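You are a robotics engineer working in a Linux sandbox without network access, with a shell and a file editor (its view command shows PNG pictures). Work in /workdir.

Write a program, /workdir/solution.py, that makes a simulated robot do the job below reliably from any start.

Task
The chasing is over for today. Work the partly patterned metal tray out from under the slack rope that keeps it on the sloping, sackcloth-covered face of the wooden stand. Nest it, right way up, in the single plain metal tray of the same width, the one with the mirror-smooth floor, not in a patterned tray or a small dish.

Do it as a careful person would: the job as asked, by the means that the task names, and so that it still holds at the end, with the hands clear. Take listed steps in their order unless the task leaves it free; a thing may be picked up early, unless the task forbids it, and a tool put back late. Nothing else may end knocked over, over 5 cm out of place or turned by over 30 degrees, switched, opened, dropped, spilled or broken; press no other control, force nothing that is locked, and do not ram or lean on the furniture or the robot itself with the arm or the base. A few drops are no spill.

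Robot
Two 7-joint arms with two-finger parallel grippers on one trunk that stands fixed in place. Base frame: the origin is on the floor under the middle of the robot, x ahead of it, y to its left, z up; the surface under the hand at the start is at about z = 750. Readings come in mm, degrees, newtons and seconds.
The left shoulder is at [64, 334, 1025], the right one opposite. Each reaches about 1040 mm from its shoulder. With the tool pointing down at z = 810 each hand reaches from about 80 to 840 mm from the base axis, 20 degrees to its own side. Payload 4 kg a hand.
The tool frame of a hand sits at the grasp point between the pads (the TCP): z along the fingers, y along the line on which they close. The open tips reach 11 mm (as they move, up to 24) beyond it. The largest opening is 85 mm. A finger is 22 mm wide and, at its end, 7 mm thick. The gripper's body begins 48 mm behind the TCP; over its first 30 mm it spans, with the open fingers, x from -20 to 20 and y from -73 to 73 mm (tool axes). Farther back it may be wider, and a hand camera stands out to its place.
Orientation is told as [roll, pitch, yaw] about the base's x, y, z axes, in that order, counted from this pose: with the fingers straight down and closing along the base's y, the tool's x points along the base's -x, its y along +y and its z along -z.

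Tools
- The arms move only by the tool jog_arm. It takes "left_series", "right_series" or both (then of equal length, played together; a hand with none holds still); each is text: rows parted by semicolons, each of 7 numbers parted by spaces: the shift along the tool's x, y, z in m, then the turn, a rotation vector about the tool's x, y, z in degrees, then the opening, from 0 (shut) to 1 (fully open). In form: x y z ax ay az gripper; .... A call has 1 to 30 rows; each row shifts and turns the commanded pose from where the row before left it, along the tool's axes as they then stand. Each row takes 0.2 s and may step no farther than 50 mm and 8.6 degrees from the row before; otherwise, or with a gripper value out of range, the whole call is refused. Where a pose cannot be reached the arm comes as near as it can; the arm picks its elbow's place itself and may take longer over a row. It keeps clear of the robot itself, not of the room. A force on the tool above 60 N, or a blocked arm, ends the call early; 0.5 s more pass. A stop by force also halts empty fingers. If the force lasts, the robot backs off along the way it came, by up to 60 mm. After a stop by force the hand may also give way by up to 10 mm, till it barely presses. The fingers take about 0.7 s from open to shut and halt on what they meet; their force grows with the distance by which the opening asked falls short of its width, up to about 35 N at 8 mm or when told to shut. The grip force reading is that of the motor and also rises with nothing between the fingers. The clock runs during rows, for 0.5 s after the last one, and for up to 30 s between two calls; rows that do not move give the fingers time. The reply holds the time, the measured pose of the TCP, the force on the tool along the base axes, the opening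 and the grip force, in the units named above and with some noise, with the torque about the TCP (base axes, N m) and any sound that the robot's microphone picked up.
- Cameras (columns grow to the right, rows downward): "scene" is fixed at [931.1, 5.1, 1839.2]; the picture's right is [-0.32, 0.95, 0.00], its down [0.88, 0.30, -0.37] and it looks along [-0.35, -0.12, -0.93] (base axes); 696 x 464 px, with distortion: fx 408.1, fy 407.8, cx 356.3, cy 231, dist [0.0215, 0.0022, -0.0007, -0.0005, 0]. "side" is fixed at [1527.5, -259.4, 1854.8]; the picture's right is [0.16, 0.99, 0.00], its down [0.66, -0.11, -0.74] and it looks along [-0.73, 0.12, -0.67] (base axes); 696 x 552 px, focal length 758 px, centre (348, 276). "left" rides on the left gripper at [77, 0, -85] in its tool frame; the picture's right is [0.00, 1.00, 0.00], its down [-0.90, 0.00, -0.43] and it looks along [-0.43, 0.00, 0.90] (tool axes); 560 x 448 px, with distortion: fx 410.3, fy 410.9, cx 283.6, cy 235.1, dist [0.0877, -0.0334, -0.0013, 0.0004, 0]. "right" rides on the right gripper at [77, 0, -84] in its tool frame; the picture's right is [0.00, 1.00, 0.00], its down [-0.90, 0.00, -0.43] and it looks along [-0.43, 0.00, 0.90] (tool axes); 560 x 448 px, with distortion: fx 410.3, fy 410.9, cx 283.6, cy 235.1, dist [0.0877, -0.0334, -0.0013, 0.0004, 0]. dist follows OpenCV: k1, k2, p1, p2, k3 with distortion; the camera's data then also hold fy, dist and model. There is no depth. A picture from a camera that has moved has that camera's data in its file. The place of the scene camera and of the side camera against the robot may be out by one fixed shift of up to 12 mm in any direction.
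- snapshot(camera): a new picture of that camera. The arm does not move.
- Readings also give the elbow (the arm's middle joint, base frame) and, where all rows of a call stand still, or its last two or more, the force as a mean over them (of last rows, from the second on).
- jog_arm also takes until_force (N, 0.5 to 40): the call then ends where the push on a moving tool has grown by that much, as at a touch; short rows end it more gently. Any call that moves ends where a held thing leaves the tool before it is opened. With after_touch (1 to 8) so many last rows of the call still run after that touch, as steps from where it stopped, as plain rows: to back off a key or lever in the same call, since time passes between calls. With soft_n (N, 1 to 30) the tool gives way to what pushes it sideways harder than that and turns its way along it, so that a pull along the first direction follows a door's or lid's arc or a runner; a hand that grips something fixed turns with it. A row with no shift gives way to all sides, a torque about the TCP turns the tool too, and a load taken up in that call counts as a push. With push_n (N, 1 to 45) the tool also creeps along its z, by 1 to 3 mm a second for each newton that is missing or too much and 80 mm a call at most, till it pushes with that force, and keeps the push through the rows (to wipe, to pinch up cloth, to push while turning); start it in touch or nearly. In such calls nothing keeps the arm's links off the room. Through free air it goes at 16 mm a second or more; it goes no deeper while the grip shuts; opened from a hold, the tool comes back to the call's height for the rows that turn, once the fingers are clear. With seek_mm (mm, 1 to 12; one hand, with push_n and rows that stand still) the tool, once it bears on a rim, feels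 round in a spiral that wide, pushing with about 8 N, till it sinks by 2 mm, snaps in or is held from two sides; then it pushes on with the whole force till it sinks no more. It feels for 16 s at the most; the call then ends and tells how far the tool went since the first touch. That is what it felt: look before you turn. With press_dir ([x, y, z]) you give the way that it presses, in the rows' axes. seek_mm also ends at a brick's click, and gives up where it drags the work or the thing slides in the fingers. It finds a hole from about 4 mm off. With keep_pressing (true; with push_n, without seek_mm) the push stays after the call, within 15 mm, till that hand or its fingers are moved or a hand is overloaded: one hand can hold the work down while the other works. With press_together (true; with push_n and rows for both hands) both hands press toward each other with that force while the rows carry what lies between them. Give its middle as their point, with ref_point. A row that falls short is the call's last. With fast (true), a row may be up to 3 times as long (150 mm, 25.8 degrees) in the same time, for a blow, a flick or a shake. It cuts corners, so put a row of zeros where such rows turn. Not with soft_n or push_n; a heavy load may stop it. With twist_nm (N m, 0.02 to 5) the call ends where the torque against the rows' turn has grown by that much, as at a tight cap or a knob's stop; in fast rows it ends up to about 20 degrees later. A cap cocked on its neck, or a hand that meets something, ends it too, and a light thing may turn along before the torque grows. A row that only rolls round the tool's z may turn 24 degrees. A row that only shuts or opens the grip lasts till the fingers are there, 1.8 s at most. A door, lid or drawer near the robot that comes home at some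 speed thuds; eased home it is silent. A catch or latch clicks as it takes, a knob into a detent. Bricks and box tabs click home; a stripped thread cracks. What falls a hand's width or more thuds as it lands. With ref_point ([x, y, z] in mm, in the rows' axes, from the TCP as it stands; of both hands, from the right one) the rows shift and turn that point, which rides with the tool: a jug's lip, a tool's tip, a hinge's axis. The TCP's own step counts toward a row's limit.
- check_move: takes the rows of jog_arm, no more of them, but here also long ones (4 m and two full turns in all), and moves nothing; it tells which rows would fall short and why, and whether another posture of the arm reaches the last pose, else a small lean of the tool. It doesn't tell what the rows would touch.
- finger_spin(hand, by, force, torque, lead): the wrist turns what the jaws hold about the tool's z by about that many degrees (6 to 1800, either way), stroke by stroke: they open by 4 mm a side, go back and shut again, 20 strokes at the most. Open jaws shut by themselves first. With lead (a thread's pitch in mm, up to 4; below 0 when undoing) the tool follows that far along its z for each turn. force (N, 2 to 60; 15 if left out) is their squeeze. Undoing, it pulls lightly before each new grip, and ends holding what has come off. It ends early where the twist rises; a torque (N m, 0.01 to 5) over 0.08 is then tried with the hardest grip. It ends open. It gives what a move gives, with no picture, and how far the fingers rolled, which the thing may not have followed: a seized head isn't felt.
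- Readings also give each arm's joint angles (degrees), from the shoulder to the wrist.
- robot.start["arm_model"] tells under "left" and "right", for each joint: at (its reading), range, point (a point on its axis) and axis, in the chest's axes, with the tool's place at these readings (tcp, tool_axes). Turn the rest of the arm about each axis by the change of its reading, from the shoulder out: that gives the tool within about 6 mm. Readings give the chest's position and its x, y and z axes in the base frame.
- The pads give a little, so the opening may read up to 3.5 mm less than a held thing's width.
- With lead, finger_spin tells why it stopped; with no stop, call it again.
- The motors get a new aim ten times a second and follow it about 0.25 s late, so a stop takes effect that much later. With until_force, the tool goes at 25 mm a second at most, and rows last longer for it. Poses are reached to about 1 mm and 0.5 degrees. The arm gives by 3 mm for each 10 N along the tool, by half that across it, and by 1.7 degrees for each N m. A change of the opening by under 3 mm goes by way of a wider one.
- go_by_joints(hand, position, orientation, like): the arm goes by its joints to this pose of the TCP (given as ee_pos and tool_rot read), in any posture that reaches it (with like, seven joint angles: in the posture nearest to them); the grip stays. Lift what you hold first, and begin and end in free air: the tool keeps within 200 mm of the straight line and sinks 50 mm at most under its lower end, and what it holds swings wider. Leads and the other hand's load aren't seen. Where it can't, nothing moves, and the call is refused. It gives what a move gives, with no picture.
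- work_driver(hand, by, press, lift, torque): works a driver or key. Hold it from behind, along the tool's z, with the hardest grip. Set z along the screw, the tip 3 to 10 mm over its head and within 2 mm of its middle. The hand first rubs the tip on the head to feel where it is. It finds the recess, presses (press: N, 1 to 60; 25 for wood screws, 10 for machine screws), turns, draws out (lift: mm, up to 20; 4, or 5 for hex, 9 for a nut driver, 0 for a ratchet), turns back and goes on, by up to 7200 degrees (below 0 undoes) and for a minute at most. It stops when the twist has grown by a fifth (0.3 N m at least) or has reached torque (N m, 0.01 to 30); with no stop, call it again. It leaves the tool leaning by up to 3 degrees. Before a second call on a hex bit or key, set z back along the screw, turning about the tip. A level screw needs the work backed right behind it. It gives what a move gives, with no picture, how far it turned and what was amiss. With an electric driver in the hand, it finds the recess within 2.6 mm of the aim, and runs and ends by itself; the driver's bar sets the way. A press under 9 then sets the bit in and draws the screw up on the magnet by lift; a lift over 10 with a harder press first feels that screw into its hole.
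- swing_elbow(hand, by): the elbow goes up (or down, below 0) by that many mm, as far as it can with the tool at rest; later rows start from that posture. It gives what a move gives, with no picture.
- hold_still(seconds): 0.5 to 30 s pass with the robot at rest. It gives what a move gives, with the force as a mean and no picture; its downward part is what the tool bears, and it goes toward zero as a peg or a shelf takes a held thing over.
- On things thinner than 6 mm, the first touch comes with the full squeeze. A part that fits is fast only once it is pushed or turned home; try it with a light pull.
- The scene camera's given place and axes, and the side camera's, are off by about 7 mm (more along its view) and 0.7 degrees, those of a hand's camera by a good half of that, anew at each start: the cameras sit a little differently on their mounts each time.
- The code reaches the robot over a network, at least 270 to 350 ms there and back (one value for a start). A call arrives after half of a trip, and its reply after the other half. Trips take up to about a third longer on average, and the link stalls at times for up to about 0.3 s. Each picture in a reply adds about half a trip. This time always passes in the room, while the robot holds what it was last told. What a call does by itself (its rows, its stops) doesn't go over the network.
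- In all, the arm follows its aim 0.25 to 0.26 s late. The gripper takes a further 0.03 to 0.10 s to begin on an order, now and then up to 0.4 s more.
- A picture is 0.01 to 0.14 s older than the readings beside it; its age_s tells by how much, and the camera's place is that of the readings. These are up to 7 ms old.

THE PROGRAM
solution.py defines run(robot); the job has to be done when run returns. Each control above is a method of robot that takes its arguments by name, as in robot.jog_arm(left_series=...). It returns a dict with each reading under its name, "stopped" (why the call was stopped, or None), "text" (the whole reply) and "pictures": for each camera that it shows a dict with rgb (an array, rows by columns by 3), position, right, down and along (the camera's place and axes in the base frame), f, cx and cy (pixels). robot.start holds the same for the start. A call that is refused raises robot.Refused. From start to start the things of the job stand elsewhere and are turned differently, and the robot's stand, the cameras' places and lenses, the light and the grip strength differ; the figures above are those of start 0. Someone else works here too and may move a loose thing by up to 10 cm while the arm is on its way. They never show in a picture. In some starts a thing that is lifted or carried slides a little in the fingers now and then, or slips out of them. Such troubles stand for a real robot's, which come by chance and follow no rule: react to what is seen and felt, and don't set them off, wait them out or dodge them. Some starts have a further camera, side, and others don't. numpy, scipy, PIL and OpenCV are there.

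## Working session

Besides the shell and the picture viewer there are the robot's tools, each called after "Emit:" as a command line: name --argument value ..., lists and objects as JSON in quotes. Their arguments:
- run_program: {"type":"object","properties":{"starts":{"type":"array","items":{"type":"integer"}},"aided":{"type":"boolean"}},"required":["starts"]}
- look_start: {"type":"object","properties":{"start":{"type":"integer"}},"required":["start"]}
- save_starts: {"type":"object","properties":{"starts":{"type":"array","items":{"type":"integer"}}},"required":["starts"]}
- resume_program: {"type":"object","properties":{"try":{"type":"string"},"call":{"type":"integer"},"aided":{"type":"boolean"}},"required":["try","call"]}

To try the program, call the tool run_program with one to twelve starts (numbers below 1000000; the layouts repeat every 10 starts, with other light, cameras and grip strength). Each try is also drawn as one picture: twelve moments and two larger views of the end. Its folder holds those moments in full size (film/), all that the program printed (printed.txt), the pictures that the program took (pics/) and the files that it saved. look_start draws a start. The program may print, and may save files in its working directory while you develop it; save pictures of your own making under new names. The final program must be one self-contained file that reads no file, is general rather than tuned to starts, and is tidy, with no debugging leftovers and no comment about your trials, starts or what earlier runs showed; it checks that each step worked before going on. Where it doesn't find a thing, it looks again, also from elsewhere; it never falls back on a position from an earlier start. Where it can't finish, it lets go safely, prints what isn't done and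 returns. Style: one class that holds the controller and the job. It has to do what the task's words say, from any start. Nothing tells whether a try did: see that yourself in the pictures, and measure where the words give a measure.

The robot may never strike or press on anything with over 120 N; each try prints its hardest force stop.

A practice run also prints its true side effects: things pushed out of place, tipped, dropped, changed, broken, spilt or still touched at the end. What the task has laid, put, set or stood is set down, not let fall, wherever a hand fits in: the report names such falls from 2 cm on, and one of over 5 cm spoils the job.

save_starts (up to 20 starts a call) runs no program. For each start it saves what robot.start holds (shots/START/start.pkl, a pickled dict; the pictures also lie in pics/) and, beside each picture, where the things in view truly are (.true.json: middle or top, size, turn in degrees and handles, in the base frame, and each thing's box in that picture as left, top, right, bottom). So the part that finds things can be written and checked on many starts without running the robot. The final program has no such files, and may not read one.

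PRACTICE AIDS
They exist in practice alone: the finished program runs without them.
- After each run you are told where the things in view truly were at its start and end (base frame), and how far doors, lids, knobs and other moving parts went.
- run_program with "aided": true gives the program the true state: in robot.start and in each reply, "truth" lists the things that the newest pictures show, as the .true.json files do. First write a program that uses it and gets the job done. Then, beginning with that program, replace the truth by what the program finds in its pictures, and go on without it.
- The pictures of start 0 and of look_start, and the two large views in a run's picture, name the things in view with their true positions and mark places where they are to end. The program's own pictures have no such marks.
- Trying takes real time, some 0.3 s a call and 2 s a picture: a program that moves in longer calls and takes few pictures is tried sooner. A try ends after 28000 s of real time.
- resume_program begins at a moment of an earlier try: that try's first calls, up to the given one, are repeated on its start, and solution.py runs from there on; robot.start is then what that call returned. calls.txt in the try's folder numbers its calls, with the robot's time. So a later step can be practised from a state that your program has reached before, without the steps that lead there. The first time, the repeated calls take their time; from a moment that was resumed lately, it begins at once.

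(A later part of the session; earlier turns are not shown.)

View /workdir/view/b1.png

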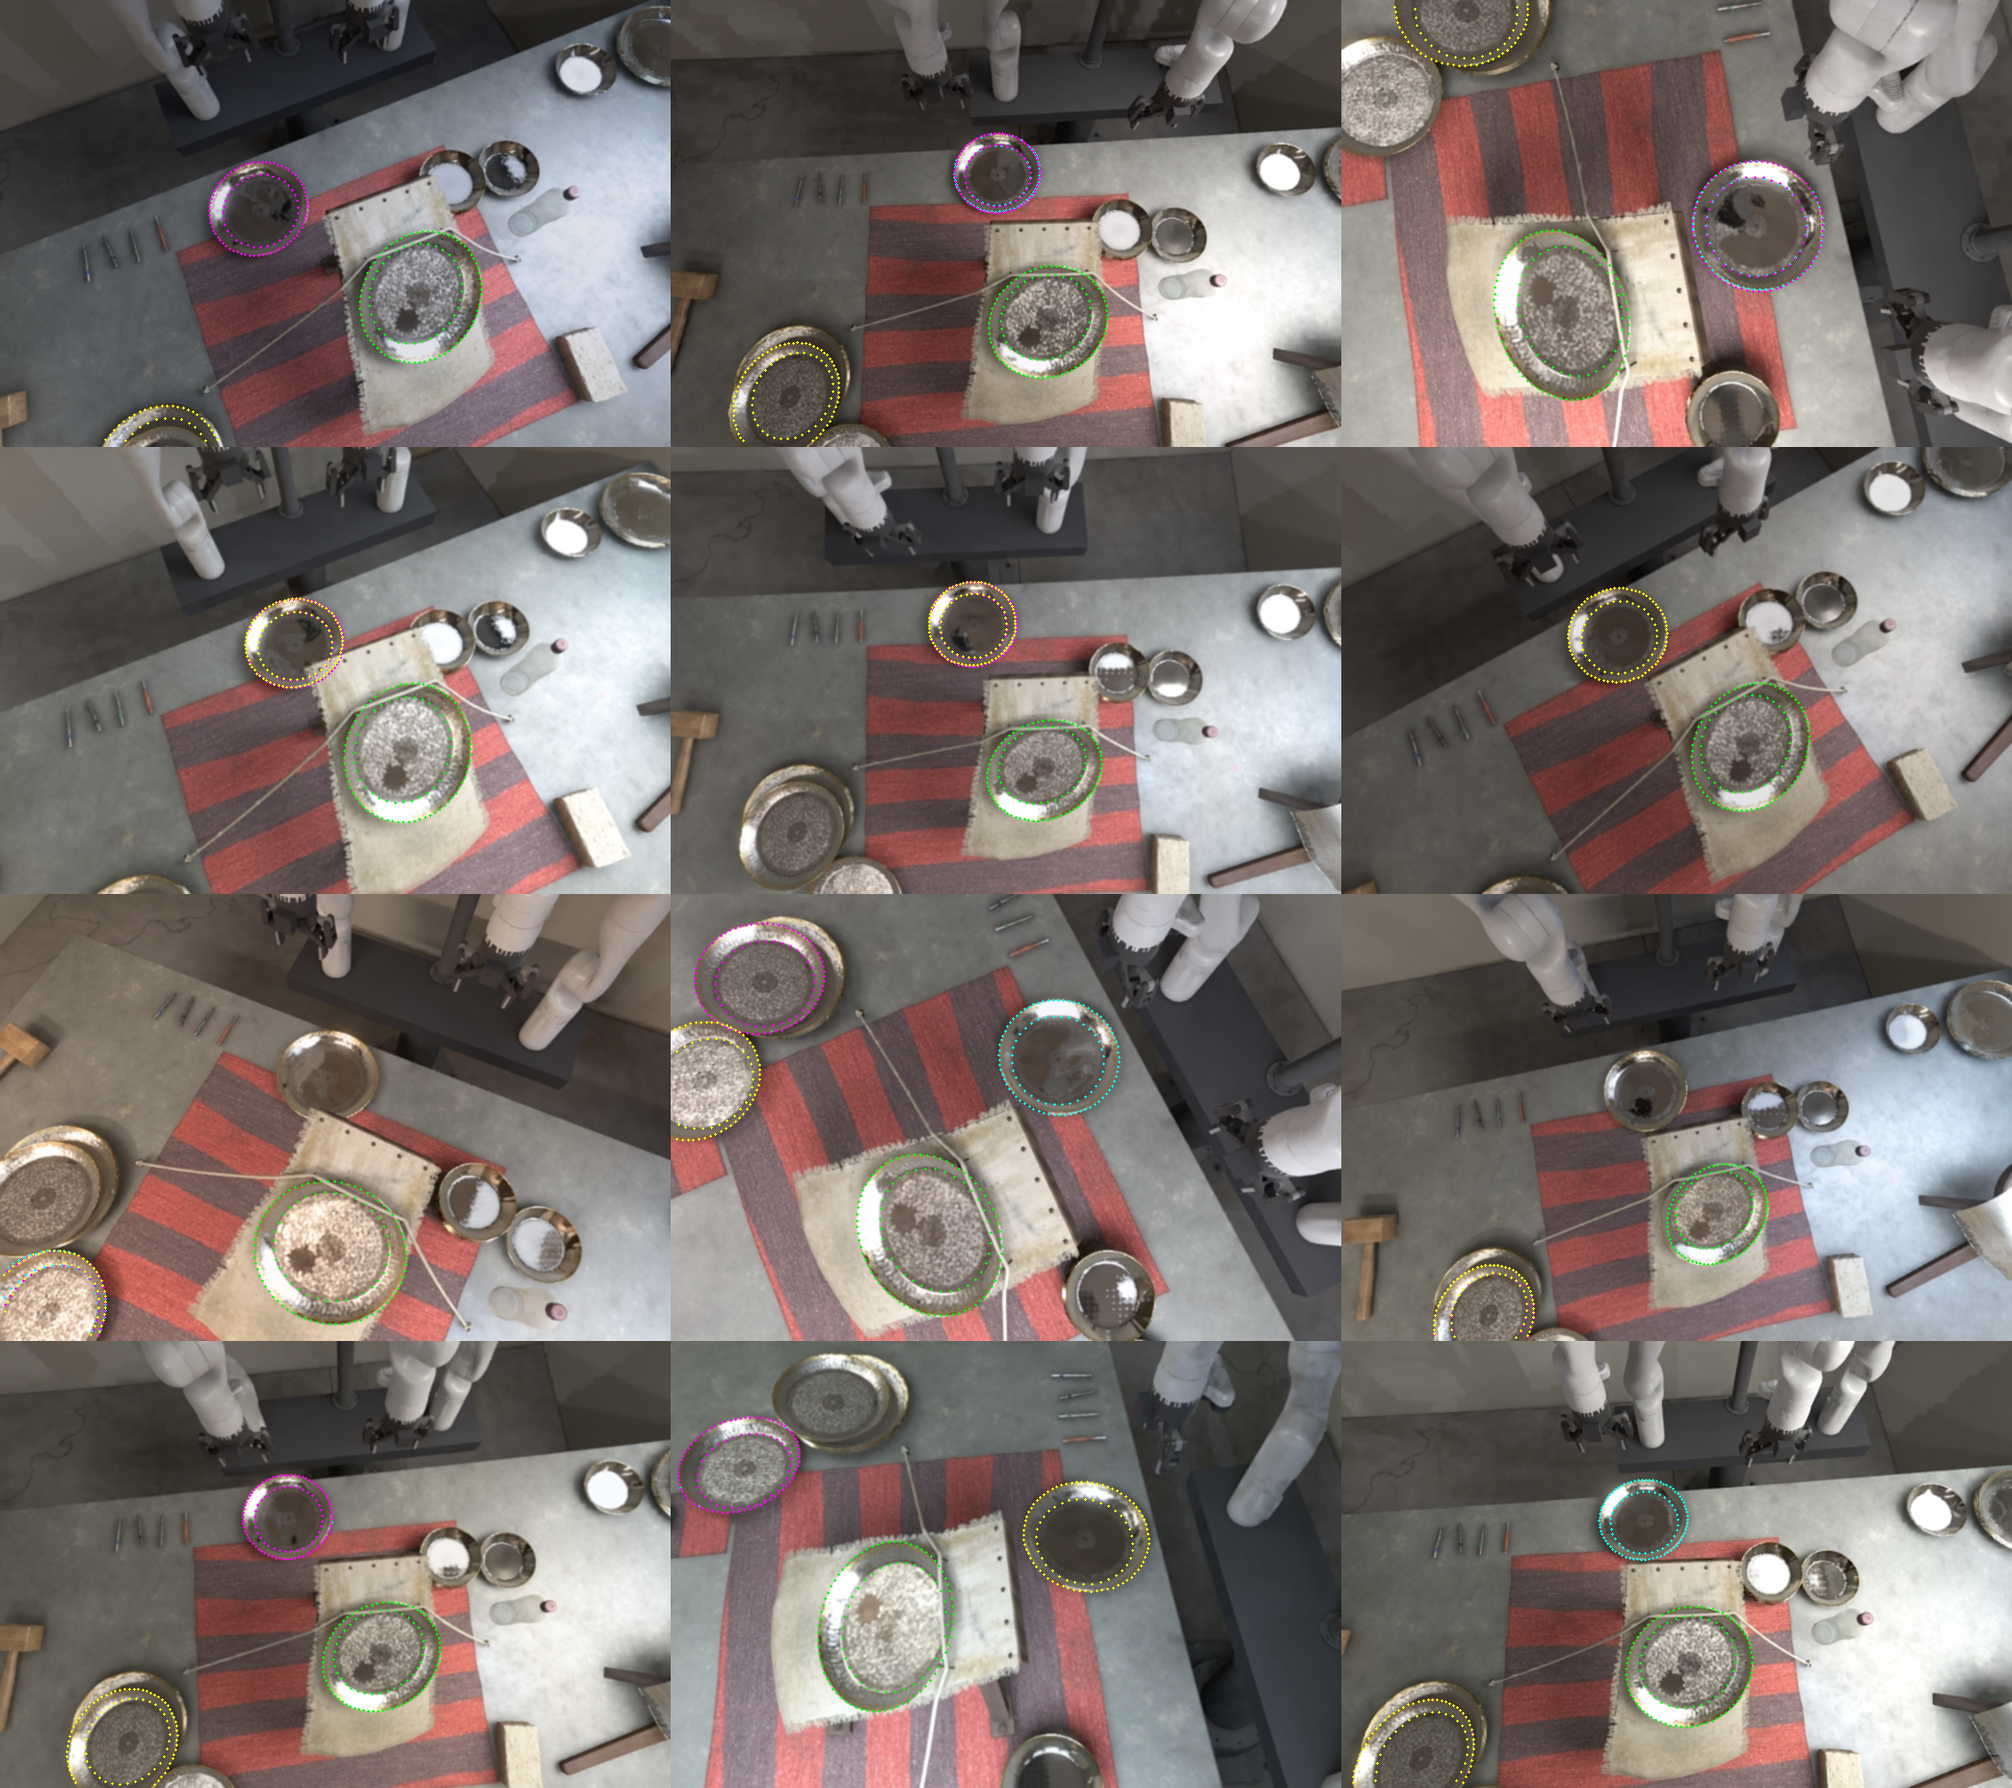

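```bash
cd /workdir; ls -la . dev runs; cat dev/mk.sh; cat dev/p0_head.py dev/p1_geo.py dev/p2_vis.py
```

```text
.:
total 40
drwxr-xr-x  8 agent agent 4096 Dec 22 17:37 .
drwxr-xr-x 22 root  root  4096 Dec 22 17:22 ..
drwxr-xr-x  2 agent agent 4096 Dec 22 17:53 dev
drwxr-xr-x  2 agent agent 4096 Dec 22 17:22 pics
drwxr-xr-x  4 agent agent 4096 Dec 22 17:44 runs
drwxr-xr-x 42 agent agent 4096 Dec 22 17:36 shots
-rw-r--r--  1 agent agent 4487 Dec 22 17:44 solution.py
drwxr-xr-x  3 agent agent 4096 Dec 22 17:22 start0
drwxr-xr-x  2 agent agent 4096 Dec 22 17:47 view

dev:
total 112
drwxr-xr-x 2 agent agent  4096 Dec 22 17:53 .
drwxr-xr-x 8 agent agent  4096 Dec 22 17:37 ..
-rw-r--r-- 1 agent agent  1886 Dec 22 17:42 ba.py
-rw-r--r-- 1 agent agent  3336 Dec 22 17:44 base.py
-rw-r--r-- 1 agent agent  3549 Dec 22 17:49 cal1.py
-rw-r--r-- 1 agent agent  2746 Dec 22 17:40 common.py
-rw-r--r-- 1 agent agent   972 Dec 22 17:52 dv.py
-rw-r--r-- 1 agent agent   804 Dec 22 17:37 ex1.py
-rw-r--r-- 1 agent agent  1151 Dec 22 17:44 ex2.py
-rw-r--r-- 1 agent agent  1645 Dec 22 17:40 g1.py
-rw-r--r-- 1 agent agent  2270 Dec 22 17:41 g2.py
-rw-r--r-- 1 agent agent  2901 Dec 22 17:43 g3.py
-rw-r--r-- 1 agent agent 13957 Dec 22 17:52 job.py
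-rw-r--r-- 1 agent agent  1751 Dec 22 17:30 kin.py
-rw-r--r-- 1 agent agent   176 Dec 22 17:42 m0.npy
-rwxr-xr-x 1 agent agent    54 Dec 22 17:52 mk.sh
-rw-r--r-- 1 agent agent   610 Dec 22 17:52 p0_head.py
-rw-r--r-- 1 agent agent  1248 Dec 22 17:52 p1_geo.py
-rw-r--r-- 1 agent agent 12099 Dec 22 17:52 p2_vis.py
-rw-r--r-- 1 agent agent   473 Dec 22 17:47 sheet.py
-rw-r--r-- 1 agent agent   455 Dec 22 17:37 t1.py
-rw-r--r-- 1 agent agent   970 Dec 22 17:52 v1.py
-rw-r--r-- 1 agent agent  1138 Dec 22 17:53 v2.py

runs:
total 16
drwxr-xr-x 4 agent agent 4096 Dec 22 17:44 .
drwxr-xr-x 8 agent agent 4096 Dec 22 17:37 ..
drwxr-xr-x 4 agent agent 4096 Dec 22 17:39 003_start0
drwxr-xr-x 4 agent agent 4096 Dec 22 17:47 004_start20
#!/bin/bash
cd /workdir/dev; cat p[0-9]_*.py > job.py
"""Works the part-chased tray out from under its rope and nests it in the plain tray.

Lengths are in mm and angles in degrees. A tray's pose is a frame (place, axes) at the middle
of its rim, with z out of its hollow. A tool pose is a frame of the same kind.
"""
import cv2
import numpy as np
from scipy.optimize import least_squares
from scipy.spatial.transform import Rotation

RIM, FLOOR, DEPTH, WALL = 145.0, 114.0, 28.0, 42.0      # tray: radii, depth, slope of the wall
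TABLE = 750.0
UP = np.array([0.0, 0.0, 1.0])
TOOL_DOWN = np.diag([-1.0, 1.0, -1.0])
SIDE = {"left": 1, "right": -1}


class TrayJob:
    # ------------------------------------------------------------------ geometry

    @staticmethod
    def unit(v):
        v = np.asarray(v, float)
        return v / np.linalg.norm(v, axis=-1, keepdims=True)

    @staticmethod
    def turn(vector):
        """Rotation matrix of a rotation vector in degrees."""
        return Rotation.from_rotvec(np.radians(vector)).as_matrix()

    @staticmethod
    def angle(a, b):
        """Angle between two unit vectors."""
        return np.degrees(np.arccos(np.clip(a @ b, -1, 1)))

    def axes(self, normal, ahead=(1.0, 0.0, 0.0)):
        """Axes with z along the normal and x as near to `ahead` as that allows."""
        z = self.unit(normal)
        x = self.unit(ahead - z * (z @ ahead))
        return np.column_stack([x, np.cross(z, x), z])

    @staticmethod
    def circle(tray, radius=RIM, sunk=0.0, count=144):
        """Points and tangents of a circle on the tray, `sunk` below its rim."""
        place, axes = tray
        a = np.linspace(0, 2 * np.pi, count, endpoint=False)
        out = np.column_stack([np.cos(a), np.sin(a)]) @ axes[:, :2].T
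        along = np.column_stack([-np.sin(a), np.cos(a)]) @ axes[:, :2].T
        return place + radius * out - sunk * axes[:, 2], along

    # ------------------------------------------------------------------ cameras

    def make_view(self, picture, hand=None):
        """A picture made ready for measuring; a hand's picture also keeps the tool's pose."""
        lens = np.array([[picture["f"], 0, picture["cx"]],
                         [0, picture.get("fy", picture["f"]), picture["cy"]], [0, 0, 1.0]])
        dist = picture.get("dist")
        axes = np.column_stack([picture["right"], picture["down"], picture["along"]])
        image = np.sqrt(np.asarray(picture["rgb"], np.float32) / 255)
        view = {"lens": lens, "dist": np.zeros(5) if dist is None else np.array(dist, float),
                "place": np.array(picture["position"], float),
                "axes": Rotation.from_matrix(axes).as_matrix(),
                "image": cv2.GaussianBlur(image, (0, 0), 0.7), "hand": hand}
        if hand:
            view["tool"] = self.pose(hand)
            view["opening"] = self.reading[hand + "_gripper_width"]
            view["given"] = view["place"], view["axes"]
            view = self.remount(view, self.mount[hand])
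        return view

    def remount(self, view, error):
        """The view with its camera shifted and turned off the given mount (tool axes)."""
        place, axes = view["given"]
        tool = view["tool"][1]
        return dict(view, place=place + tool @ error[:3], axes=self.turn(tool @ error[3:]) @ axes)

    @staticmethod
    def project(view, points):
        local = (points - view["place"]) @ view["axes"]
        depth = np.maximum(local[..., 2], 1.0)
        x, y = np.clip(local[..., 0] / depth, -1.3, 1.3), np.clip(local[..., 1] / depth, -1.3, 1.3)
        k1, k2, p1, p2, k3 = view["dist"]
        r2 = x * x + y * y
        gain = 1 + r2 * (k1 + r2 * (k2 + r2 * k3))
        bent = np.stack([x * gain + 2 * p1 * x * y + p2 * (r2 + 2 * x * x),
                         y * gain + p1 * (r2 + 2 * y * y) + 2 * p2 * x * y], axis=-1)
        return bent * np.diag(view["lens"])[:2] + view["lens"][:2, 2]

    @staticmethod
    def rays(view, pixels):
        flat = cv2.undistortPoints(np.asarray(pixels, float).reshape(-1, 1, 2), view["lens"], view["dist"])
        return np.column_stack([flat[:, 0], np.ones(len(flat))]) @ view["axes"].T

    @staticmethod
    def sample(image, pixels):
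        pixels = pixels.astype(np.float32)
        return cv2.remap(image, pixels[..., 0], pixels[..., 1], cv2.INTER_LINEAR,
                         borderMode=cv2.BORDER_REPLICATE)

    def in_sight(self, view, points):
        """Which points lie inside the picture and not behind the camera's own fingers."""
        pixels = self.project(view, points)
        size = view["image"].shape[1::-1]
        seen = np.all((pixels > 3) & (pixels < np.subtract(size, 4)), axis=1)
        if view["hand"]:
            place, axes = view["tool"]
            eye = (view["place"] - place) @ axes
            way = (points - view["place"]) @ axes
            half = view["opening"] / 2
            tip = 24 - 13 * (half / 42.5) ** 2
            for x in (-11, 0, 11):
                _, y, z = (eye + way * ((x - eye[0]) / np.minimum(way[:, :1], -1e-6))).T
                outer = half + 17 + 2.5 * np.maximum(tip - 38 - z, 0)
                seen &= ~((z < tip + 1) & (abs(y) > half - 3) & (abs(y) < outer))
        return seen

    def find_edges(self, view, points, tangents, spread):
        """For each model point the likeliest edge across its curve: pixel, normal, offset, contrast."""
        pixels = self.project(view, points)
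        along = self.unit(self.project(view, points + 0.5 * tangents) - pixels + 1e-9)
        across = np.column_stack([along[:, 1], -along[:, 0]])
        steps = np.arange(-3 * spread - 1, 3 * spread + 1.1, 0.5)
        line = pixels[:, None] + steps[None, :, None] * across[:, None]
        profile = sum(self.sample(view["image"], line + k * along[:, None]) for k in (-1.5, 0, 1.5)) / 3
        slope = 2 * np.linalg.norm(np.gradient(profile, axis=1), axis=2)
        before, at, after = slope[:, :-2], slope[:, 1:-1], slope[:, 2:]
        peaks = np.where((at >= before) & (at > after), at, 0)
        best = np.argmax(np.sqrt(peaks) * np.exp(-steps[1:-1] ** 2 / (2 * spread ** 2)), axis=1)
        pick = np.arange(len(best)), best
        fine = 0.25 * (after[pick] - before[pick]) / np.maximum(2 * at[pick] - before[pick] - after[pick], 1e-9)
        offset = steps[1:-1][best] + np.clip(fine, -0.25, 0.25)
        return pixels + across * offset[:, None], across, offset, peaks[pick]

    def pad_outline(self, view):
        """Edges of the open finger pads: points, tangents, and which of them run lengthwise."""
        half = view["opening"] / 2
        lines = []
        for s in (-1, 1):
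            lines += [((11, s * (half + 1.5), -24), (11, s * (half + 1.5), 5), 12),
                      ((11, s * (half + 6.7), -24), (11, s * (half + 6.7), 5), 12),
                      ((-11, s * half, -14), (-11, s * half, 4), 8),
                      ((11, s * (half + 2.2), -26), (11, s * (half + 6), -26), 6),
                      ((11, s * (half + 0.7), 8.1), (11, s * (half + 6), 8.1), 6)]
        points = np.vstack([np.linspace(a, b, n) for a, b, n in lines])
        tangents = np.vstack([np.tile(self.unit(np.subtract(b, a)), (n, 1)) for a, b, n in lines])
        place, axes = view["tool"]
        return place + points @ axes.T, tangents @ axes.T, tangents[:, 2] > 0.5

    def calibrate(self, views):
        """Measures how a hand's camera sits on its mount, from the open pads in its pictures."""
        outlines = [self.pad_outline(view) for view in views]
        lengthwise = outlines[0][2]

        def best_shift(shifts, used):
            total = 0
            for view, (points, tangents, _) in zip(views, outlines):
                view = self.remount(view, np.zeros(6))
                across = self.find_edges(view, points[used], tangents[used], 1)[1]
                pixels = self.project(view, points[used] - (shifts @ view["tool"][1].T)[:, None])
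                step = self.sample(view["image"], pixels + across) - self.sample(view["image"], pixels - across)
                total = total + np.sqrt(np.minimum(np.linalg.norm(step, axis=2), 0.15)).mean(axis=1)
            return shifts[np.argmax(total)]

        shift = best_shift(np.mgrid[-13:13.1:0.4, -10:10.1:0.25, 0:1].reshape(3, -1).T, lengthwise)
        shift = best_shift(shift + np.outer(np.arange(-18, 18.1, 0.25), UP), ~lengthwise)
        shift = best_shift(shift + np.mgrid[-2:2.1:0.4, -1:1.1:0.25, -3:3.1:0.5].reshape(3, -1).T,
                           np.ones_like(lengthwise))
        error = np.r_[shift, 0, 0, 0]
        for spread in (2, 1.5, 1):
            found = [self.find_edges(self.remount(view, error), points, tangents, spread)
                     for view, (points, tangents, _) in zip(views, outlines)]

            def misfit(e):
                parts = [np.minimum(contrast / 0.03, 1)
                         * np.sum((self.project(self.remount(view, e), outline[0]) - edge) * across, axis=1)
                         for view, outline, (edge, across, _, contrast) in zip(views, outlines, found)]
                return np.r_[np.concatenate(parts), e[:3] / 10, e[3:] * 2]

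            error = least_squares(misfit, error, loss="soft_l1", f_scale=0.4).x
        self.mount[views[0]["hand"]] = error
        return [self.remount(view, error) for view in views]

    # ------------------------------------------------------------------ finding trays

    def tilts(self, around, most, step):
        """Normals on a grid round the given one."""
        axes = self.axes(around)
        span = np.arange(-(most // step), most // step + 1) * step
        return [axes @ self.turn([a, b, 0])[:, 2] for a in span for b in span if np.hypot(a, b) <= most]

    def vote_rims(self, view, normals, low, high, keep):
        """Circles of the tray's width that the picture's edges vote for, with the middle in a box."""
        box = np.array(np.meshgrid(*zip(low, high))).reshape(3, -1).T
        dx, dy = (cv2.Sobel(view["image"], cv2.CV_32F, *order) for order in ((1, 0), (0, 1)))
        channel = np.argmax(dx ** 2 + dy ** 2, axis=2)[..., None]
        dx, dy = (np.take_along_axis(d, channel, 2)[..., 0] for d in (dx, dy))
        rows, cols = np.nonzero(cv2.Canny((dx * 1000).astype(np.int16), (dy * 1000).astype(np.int16),
                                          100, 220, L2gradient=True))
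        if len(rows) < 50:
            return []
        pixels = np.column_stack([cols, rows]).astype(float)
        ray = self.rays(view, pixels)
        along = self.unit(np.column_stack([-dy[rows, cols], dx[rows, cols]]))
        sheet = np.cross(ray, self.rays(view, pixels + along))
        cell = 4.0
        found = []
        for normal in normals:
            axes = self.axes(normal)
            corners = (box - view["place"]) @ axes
            first, last = corners.min(axis=0), corners.max(axis=0)
            size = ((last - first)[:2] / cell).astype(int) + 1
            local = ray @ axes
            facing = local[:, 2] < -0.1
            spot = local[facing, :2] / -local[facing, 2:]
            inward = RIM * self.unit(sheet[facing] @ axes[:, :2] + 1e-15)
            spot, inward = np.vstack([spot, spot]), np.vstack([inward, -inward])
            height = max(-last[2], 40.0)
            while height < -first[2]:
                index = np.floor((height * spot + inward - first[:2]) / cell).astype(int)
                index = index[np.all((index >= 0) & (index < size), axis=1)]
                votes = np.bincount(index[:, 0] * size[1] + index[:, 1], minlength=size.prod())
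                votes = cv2.GaussianBlur(votes.reshape(size).astype(np.float32), (0, 0), 1.0)
                for _ in range(2):
                    i, j = np.unravel_index(np.argmax(votes), size)
                    offset = axes @ np.r_[first[:2] + cell * (np.array([i, j]) + 0.5), -height]
                    place = view["place"] + offset
                    if np.all((place >= low) & (place <= high)):
                        found.append((votes[i, j] * np.linalg.norm(offset), place, axes))
                    votes[max(i - 10, 0):i + 11, max(j - 10, 0):j + 11] = 0
                height *= 1.025
        picked = []
        for _, place, axes in sorted(found, key=lambda item: -item[0]):
            if all(np.linalg.norm(place - p) > 25 or self.angle(axes[:, 2], a[:, 2]) > 15 for p, a in picked):
                picked.append((place, axes))
                if len(picked) == keep:
                    break
        return picked

    def fit_rim(self, views, tray, spreads=(3, 2, 1.5, 1, 1), shift_sd=30.0, tilt_sd=10.0):
        """Moves a tray's pose till its rim lies on the edges of all the views."""
        def moved(change):
            return tray[0] + change[:3], tray[1] @ self.turn([change[3], change[4], 0])

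        change = np.zeros(5)
        for spread in spreads:
            points, tangents = self.circle(moved(change))
            found = [(view, self.in_sight(view, points), *self.find_edges(view, points, tangents, spread))
                     for view in views]

            def misfit(c):
                rim = self.circle(moved(c))[0]
                parts = [seen * np.minimum(contrast / 0.06, 1) * np.sum((self.project(view, rim) - edge) * across, axis=1)
                         for view, seen, edge, across, _, contrast in found]
                return np.r_[np.concatenate(parts), c[:3] / shift_sd, c[3:] / tilt_sd]

            change = least_squares(misfit, change, loss="cauchy", f_scale=spread / 2, max_nfev=12).x
        return moved(change)

    def support(self, view, tray, radius=RIM, sunk=0.0):
        """The share of a circle on the tray that shows as an edge, of what should be in sight."""
        points, tangents = self.circle(tray, radius, sunk)
        seen = self.in_sight(view, points)
        _, _, offset, contrast = self.find_edges(view, points, tangents, 1)
        return np.sum(seen * np.minimum(contrast / 0.06, 1) * np.exp(-offset ** 2 / 2)) / max(seen.sum(), 50)
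```

```bash
cd /workdir/dev; cat common.py base.py ex2.py dv.py v2.py; cat kin.py sheet.py
```

```text
import pickle, json, numpy as np, cv2
from PIL import Image
def load(n):
    s=pickle.load(open(f'/workdir/shots/{n}/start.pkl','rb'))
    t=json.load(open(f'/workdir/shots/{n}/pics/000_scene.true.json'))
    return s,t
def save(name,img): Image.fromarray(np.ascontiguousarray(img)).save('/workdir/view/'+name)
def grid(ims,cols):
    h=max(i.shape[0] for i in ims); w=max(i.shape[1] for i in ims)
    rows=(len(ims)+cols-1)//cols
    o=np.zeros((rows*h,cols*w,3),np.uint8)
    for k,i in enumerate(ims):
        o[k//cols*h:k//cols*h+i.shape[0],k%cols*w:k%cols*w+i.shape[1]]=i
    return o
def proj(p,P):
    P=np.atleast_2d(np.asarray(P,float))
    R=np.array([p['right'],p['down'],p['along']],float)
    q=(P-np.array(p['position']))@R.T
    x,y=q[:,0]/q[:,2],q[:,1]/q[:,2]
    d=p.get('dist')
    if d is not None:
        k1,k2,p1,p2,k3=d
        r2=x*x+y*y; k=1+k1*r2+k2*r2*r2+k3*r2**3
        x,y=x*k+2*p1*x*y+p2*(r2+2*x*x), y*k+p1*(r2+2*y*y)+2*p2*x*y
    return np.stack([p['f']*x+p['cx'],p.get('fy',p['f'])*y+p['cy']],1)
def crop(p,P,half,scale):
    u,v=proj(p,P)[0]
    M=np.array([[scale,0,(half-u)*scale],[0,scale,(half-v)*scale]])
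    return cv2.warpAffine(p['rgb'],M,(int(2*half*scale),int(2*half*scale)),flags=cv2.INTER_CUBIC)
def ray(p,uv):
    uv=np.atleast_2d(np.asarray(uv,float))
    K=np.array([[p['f'],0,p['cx']],[0,p.get('fy',p['f']),p['cy']],[0,0,1]])
    d=p.get('dist'); d=np.zeros(5) if d is None else np.array(d,float)
    xy=cv2.undistortPoints(uv.reshape(-1,1,2),K,d).reshape(-1,2)
    R=np.array([p['right'],p['down'],p['along']],float)
    r=np.c_[xy,np.ones(len(xy))]@R
    return r/np.linalg.norm(r,axis=1)[:,None]
def tri(obs):
    A=np.zeros((3,3));b=np.zeros(3)
    for p,uv in obs:
        r=ray(p,uv)[0]; M=np.eye(3)-np.outer(r,r); A+=M; b+=M@np.array(p['position'])
    X=np.linalg.solve(A,b)
    return X,[np.round(np.linalg.norm(proj(p,X)[0]-uv),1) for p,uv in obs]
def frame(n):
    n=np.array(n,float);n/=np.linalg.norm(n); u=np.array([1.,0,0]);u-=n*(u@n);u/=np.linalg.norm(u); return np.array([u,np.cross(n,u),n]).T
def circ(c,n,r,k=120):
    F=frame(n);a=np.linspace(0,2*np.pi,k,endpoint=False)
    return c+r*(np.outer(np.cos(a),F[:,0])+np.outer(np.sin(a),F[:,1]))
def draw(p,curves,s=2,gamma=1,cols=[(0,255,0),(0,255,255),(255,0,255),(255,255,0),(0,128,255)]):
    im=(255*(p['rgb']/255.)**gamma).astype(np.uint8)
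    im=cv2.resize(im,None,fx=s,fy=s,interpolation=cv2.INTER_CUBIC)
    for k,c in enumerate(curves):
        c=np.atleast_2d(c); c=c[(c-p['position'])@np.array(p['along'])>20]
        if len(c)==0: continue
        for u,v in proj(p,c):
            if abs(u)<3000 and abs(v)<3000: cv2.circle(im,(int(round((u+.5)*s-.5)),int(round((v+.5)*s-.5))),1,cols[k%len(cols)],-1)
    return im
import numpy as np, pickle
from scipy.spatial.transform import Rotation as Rot
R0=np.diag([-1.,1,-1])
def rpy2R(r): return Rot.from_euler('xyz',r,degrees=True).as_matrix()@R0
def R2rpy(R): return Rot.from_matrix(R@R0.T).as_euler('xyz',degrees=True)
def unit(v): v=np.asarray(v,float); return v/np.linalg.norm(v)
def rot(a,deg): return Rot.from_rotvec(unit(a)*np.radians(deg)).as_matrix()
CAMP=np.array([77,0,-85.]); CAMR=np.array([[0,1,0],unit([-.9026,0,-.4305]),unit([-.4305,0,.9026])]).T
class B:
    def __init__(s,robot):
        s.r=robot; s.last=robot.start; s.log=[]
        s.cmd={h:s.pose(h) for h in('left','right')}; s.grip={h:min(1,s.last[h+'_gripper_width']/85) for h in('left','right')}
    def pose(s,h): return np.array(s.last[h+'_ee_pos'],float),rpy2R(s.last[h+'_tool_rot'])
    def show(s,h,tag=''):
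        r=s.last
        print(tag,'t',r['t'],'pos',r[h+'_ee_pos'],'rot',r[h+'_tool_rot'],'F',r[h+'_force'],'M',r[h+'_moment'],'w',r[h+'_gripper_width'],'gf',r[h+'_grip_force'],'q',r[h+'_joint angles'],'stop',r['stopped'],list(r.get('pictures',{})))
    def move(s,h,P,R,grip=None,step=40,turn=8,still=0,**kw):
        p0,Ra=s.cmd[h]; P=np.array(P,float)
        if grip is not None: s.grip[h]=grip
        rv=Rot.from_matrix(Ra.T@R).as_rotvec(); n=max(1,int(np.ceil(max(np.linalg.norm(P-p0)/step,np.degrees(np.linalg.norm(rv))/turn))))
        rows=[]
        for i in range(n):
            Ri=Ra@Rot.from_rotvec(rv*i/n).as_matrix()
            rows.append(list(Ri.T@(P-p0)/n/1000)+list(np.degrees(rv/n))+[s.grip[h]])
        rows+=[[0]*6+[s.grip[h]]]*still
        for k in range(0,len(rows),30):
            s.last=s.r.jog_arm(**{h+'_series':';'.join(' '.join('%.6f'%x for x in r) for r in rows[k:k+30])},**kw)
            if s.last['stopped']: break
        s.cmd[h]=(P,R) if not s.last['stopped'] else s.pose(h)
        p,Rm=s.pose(h)
        s.show(h,'move err %.1f %.2f'%(np.linalg.norm(p-P),np.degrees(Rot.from_matrix(Rm.T@R).magnitude())))
        return s.last
    def joints(s,h,P,R,like=None):
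        kw={} if like is None else {'like':[float(x) for x in like]}
        s.last=s.r.go_by_joints(hand=h,position=[float(x) for x in P],orientation=[float(x) for x in R2rpy(R)],**kw)
        s.cmd[h]=(np.array(P,float),R); s.show(h,'joints')
    def snap(s,c,tag=''):
        r=s.r.snapshot(camera=c); s.log.append((tag,c,r)); return r['pictures'][c]
    def dump(s): pickle.dump(s.log,open('log.pkl','wb'))
def look(cam,target,toward):
    cam=np.array(cam,float); a=unit(np.array(target)-cam)
    d=np.array(toward,float); d=unit(d-a*(d@a))
    R=np.array([np.cross(d,a),d,a]).T@CAMR.T
    return cam-R@CAMP,R
def frame(n):
    n=unit(n); u=unit(np.array([1.,0,0])-n*n[0]); return np.array([u,np.cross(n,u),n]).T
AL=np.radians(42)
def grasp(s,phi,psi,depth):
    ph,ps=np.radians([phi,psi])
    r=np.array([-np.cos(ph),s*np.sin(ph),0]); t=np.array([np.sin(ph),s*np.cos(ph),0]); N=np.array([0,0,1.])
    w=-np.cos(AL)*r-np.sin(AL)*N; m=-np.sin(AL)*r+np.cos(AL)*N
    z=np.cos(ps)*w+np.sin(ps)*t; x=-np.sin(ps)*w+np.cos(ps)*t
    R=np.array([x,np.cross(z,x),z]).T
    return 145*r-1.0*N+depth*w-10*z,R,w,m
def hold(b,h,sec=1,tag=''):
    b.last=b.r.hold_still(seconds=sec); b.show(h,'hold '+tag); b.log.append((tag,None,b.last))
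def tr(b):
    return [t for t in b.log[-1][2]['truth'] if 'tray' in t['name']]
def run(robot):
    b=B(robot); h='right'; s=-1
    n=unit([.486,.123,.865]); F=frame(n)
    c=np.array([t for t in robot.start['truth'] if t['name'].startswith('part')][0]['centre'])+15*n
    sh=np.array([64,334*s,1025.])
    cam=c+[-290,-230,350]; P,R=look(cam,c,sh-cam)
    b.joints(h,P,R,like=[0,10,0,80,0,50,0])
    g,G,w,m=grasp(s,90,57,12); N=np.array([0,0,1.])
    W=lambda p:c+F@p
    R=F@G
    b.move(h,W(g-35*w+60*N+[-60,0,0]),R,grip=.2,still=2)
    b.snap(h,'above')
    b.move(h,W(g-35*w+3*m),R,step=15,still=2)
    hold(b,h,1,'empty')
    b.snap(h,'pre');b.snap('side')
    b.move(h,W(g+3*m),R,step=4,until_force=5)
    hold(b,h,1,'in')
    b.snap(h,'in');b.snap('side')
    b.move(h,W(g+1*m),R,grip=.1,still=2)
    b.move(h,W(g+1*m),R,grip=0,still=5)
    hold(b,h,1,'closed')
    b.snap(h,'closed');b.snap('side');print(tr(b))
    pv=np.array([-113,0,-30.])
    for tilt,du,dn in[(5,0,1),(10,0,2),(12,15,3),(12,38,4),(16,40,30),(22,20,70)]:
        T=rot([0,1,0],-tilt)
        b.move(h,W(T@(g+m-pv)+pv+[du,0,dn]),F@T@G,step=5,turn=2,still=2)
        hold(b,h,1,str(tilt))
        b.snap(h,'t');b.snap('side');print(tr(b))
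    b.dump()
from common import *
import job, time
from base import rpy2R
np.set_printoptions(precision=2,suppress=True,linewidth=200)
class J(job.TrayJob):
    def __init__(s,reading): s.reading=reading; s.mount={h:np.zeros(6) for h in job.SIDE}
    def pose(s,h): return np.array(s.reading[h+'_ee_pos']),rpy2R(s.reading[h+'_tool_rot'])
def show(j,v,trays,s=1.5,pts=()):
    im=cv2.resize((255*np.clip(v['image'],0,1)**1.5).astype(np.uint8),None,fx=s,fy=s,interpolation=cv2.INTER_CUBIC)
    cols=[(0,255,0),(0,255,255),(255,0,255),(255,255,0),(0,128,255),(255,0,0)]
    cs=[]
    for k,t in enumerate(trays):
        X=j.circle(t,count=72)[0]; cs.append((X[j.in_sight(v,X)],k)); X=j.circle(t,job.FLOOR,job.DEPTH,36)[0]; cs.append((X[j.in_sight(v,X)],k))
    cs+=[(p,3) for p in pts]
    for X,k in cs:
        for u,w in j.project(v,X): cv2.circle(im,(int(round((u+.5)*s-.5)),int(round((w+.5)*s-.5))),1,cols[k%6],-1)
    return im
NT=np.array([.486,.123,.865]);NT/=np.linalg.norm(NT)
from dv import *
import sys
ims=[]
for n in range(40):
    s,t=load(n); j=J(s); pl=np.array(t['things'][1]['centre'])+[0,0,14]; wk=np.array(t['things'][0]['centre'])+14*NT
    v=j.make_view(s['pictures']['scene']); t0=time.time()
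    N=[q for q in j.tilts(job.UP,45,7.5) if j.angle(q,job.UP)>14]
    C=j.vote_rims(v,N,np.array([450,-650,880.]),np.array([1150,650,1150.]),8)
    t1=time.time()
    F=[j.fit_rim([v],c) for c in C]
    sc=[(j.support(v,f),j.support(v,f,job.FLOOR,job.DEPTH)) for f in F]
    o=np.argsort([-a-b for a,b in sc])
    print(n,'%.1f %.1f'%(t1-t0,time.time()-t1),' | '.join('%d %s %.1f %.2f %.2f'%(k,(F[k][0]-wk).round(),j.angle(F[k][1][:,2],NT),*sc[k]) for k in o[:3]))
    C2=j.vote_rims(v,[job.UP],np.array([200,-1100,765.]),np.array([1300,1100,830.]),8)
    F2=[j.fit_rim([v],c,tilt_sd=1) for c in C2]
    sc=[(j.support(v,f),j.support(v,f,job.FLOOR,job.DEPTH)) for f in F2]
    o2=np.argsort([-a-b for a,b in sc])
    print('      ',' | '.join('%d %s %.2f %.2f'%(k,(F2[k][0]-pl).round(),*sc[k]) for k in o2[:4]))
    ims.append(show(j,v,[F[o[0]]]+[F2[k] for k in o2[:3]],1))
save('b1.png',grid(ims[20:32],3))
import numpy as np
from scipy.spatial.transform import Rotation as Rot
from common import load
s0,_=load(0)
AM=s0['arm_model']; CH=np.array(s0['chest position'])
R0=np.diag([-1.,1,-1])
def rpy2R(r): return Rot.from_euler('xyz',r,degrees=True).as_matrix()@R0
def R2rpy(R): return Rot.from_matrix(R@R0.T).as_euler('xyz',degrees=True)
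def rod(a,t):
    K=np.array([[0,-a[2],a[1]],[a[2],0,-a[0]],[-a[1],a[0],0]])
    return np.eye(3)+np.sin(t)*K+(1-np.cos(t))*K@K
def fk(h,q):
    m=AM[h]; R=np.eye(3); t=np.zeros(3); pts=[];ax=[]
    for i in range(7):
        p=np.array(m['point'][i]); a=np.array(m['axis'][i]); a=a/np.linalg.norm(a)
        pts.append(R@p+t+CH); ax.append(R@a)
        Ri=rod(a,np.radians(q[i]-m['at'][i]))
        t=t+R@(p-Ri@p); R=R@Ri
    return R@np.array(m['tcp'])+t+CH, R@np.array(m['tool_axes']).T, np.array(pts), np.array(ax)
def ik(h,P,R,q0,it=80):
    q=np.array(q0,float); rg=np.array(AM[h]['range'])
    for _ in range(it):
        p,Rc,pts,ax=fk(h,q)
        e=np.r_[(P-p)/300,Rot.from_matrix(R@Rc.T).as_rotvec()]
        if np.linalg.norm(e)<1e-4: break
        J=np.vstack([np.cross(ax,p-pts).T/300,ax.T])
        d=J.T@np.linalg.solve(J@J.T+1e-3*np.eye(6),e)
        d=np.degrees(d); d*=min(1,15/np.abs(d).max())
        q=np.clip(q+d,rg[:,0],rg[:,1])
    return q,np.linalg.norm(e[:3])*300,np.degrees(np.linalg.norm(e[3:]))
if __name__=='__main__':
    for h in AM:
        p,R,pts,ax=fk(h,AM[h]['at']); print(h,p,np.linalg.norm(np.diff(np.vstack([pts,p]),axis=0),axis=1))
        q=np.array(AM[h]['at']);q[3]=2
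        p,R,pts,ax=fk(h,q); print(np.linalg.norm(pts[5]-pts[1]))
    for n in range(20):
        s,_=load(n); print(n,s['left_joint angles'],s['right_joint angles'],s['left_tool_rot'],s['right_tool_rot'])
import sys,glob
from common import *
d=glob.glob('/workdir/runs/%s*'%sys.argv[1])[0]
L=pickle.load(open(d+'/log.pkl','rb'))
for cams,name in((('left','right'),'h.png'),(('side',),'s.png'),(('scene',),'c.png')):
    ims=[]
    for t,c,r in L:
        if c in cams:
            im=(255*(r['pictures'][c]['rgb']/255.)**.75).astype(np.uint8); cv2.putText(im,'%d %s'%(len(ims),t),(5,18),0,.6,(0,255,0),2); ims.append(im)
    if ims: save(name,grid(ims,3 if len(ims)<13 else 4))
```

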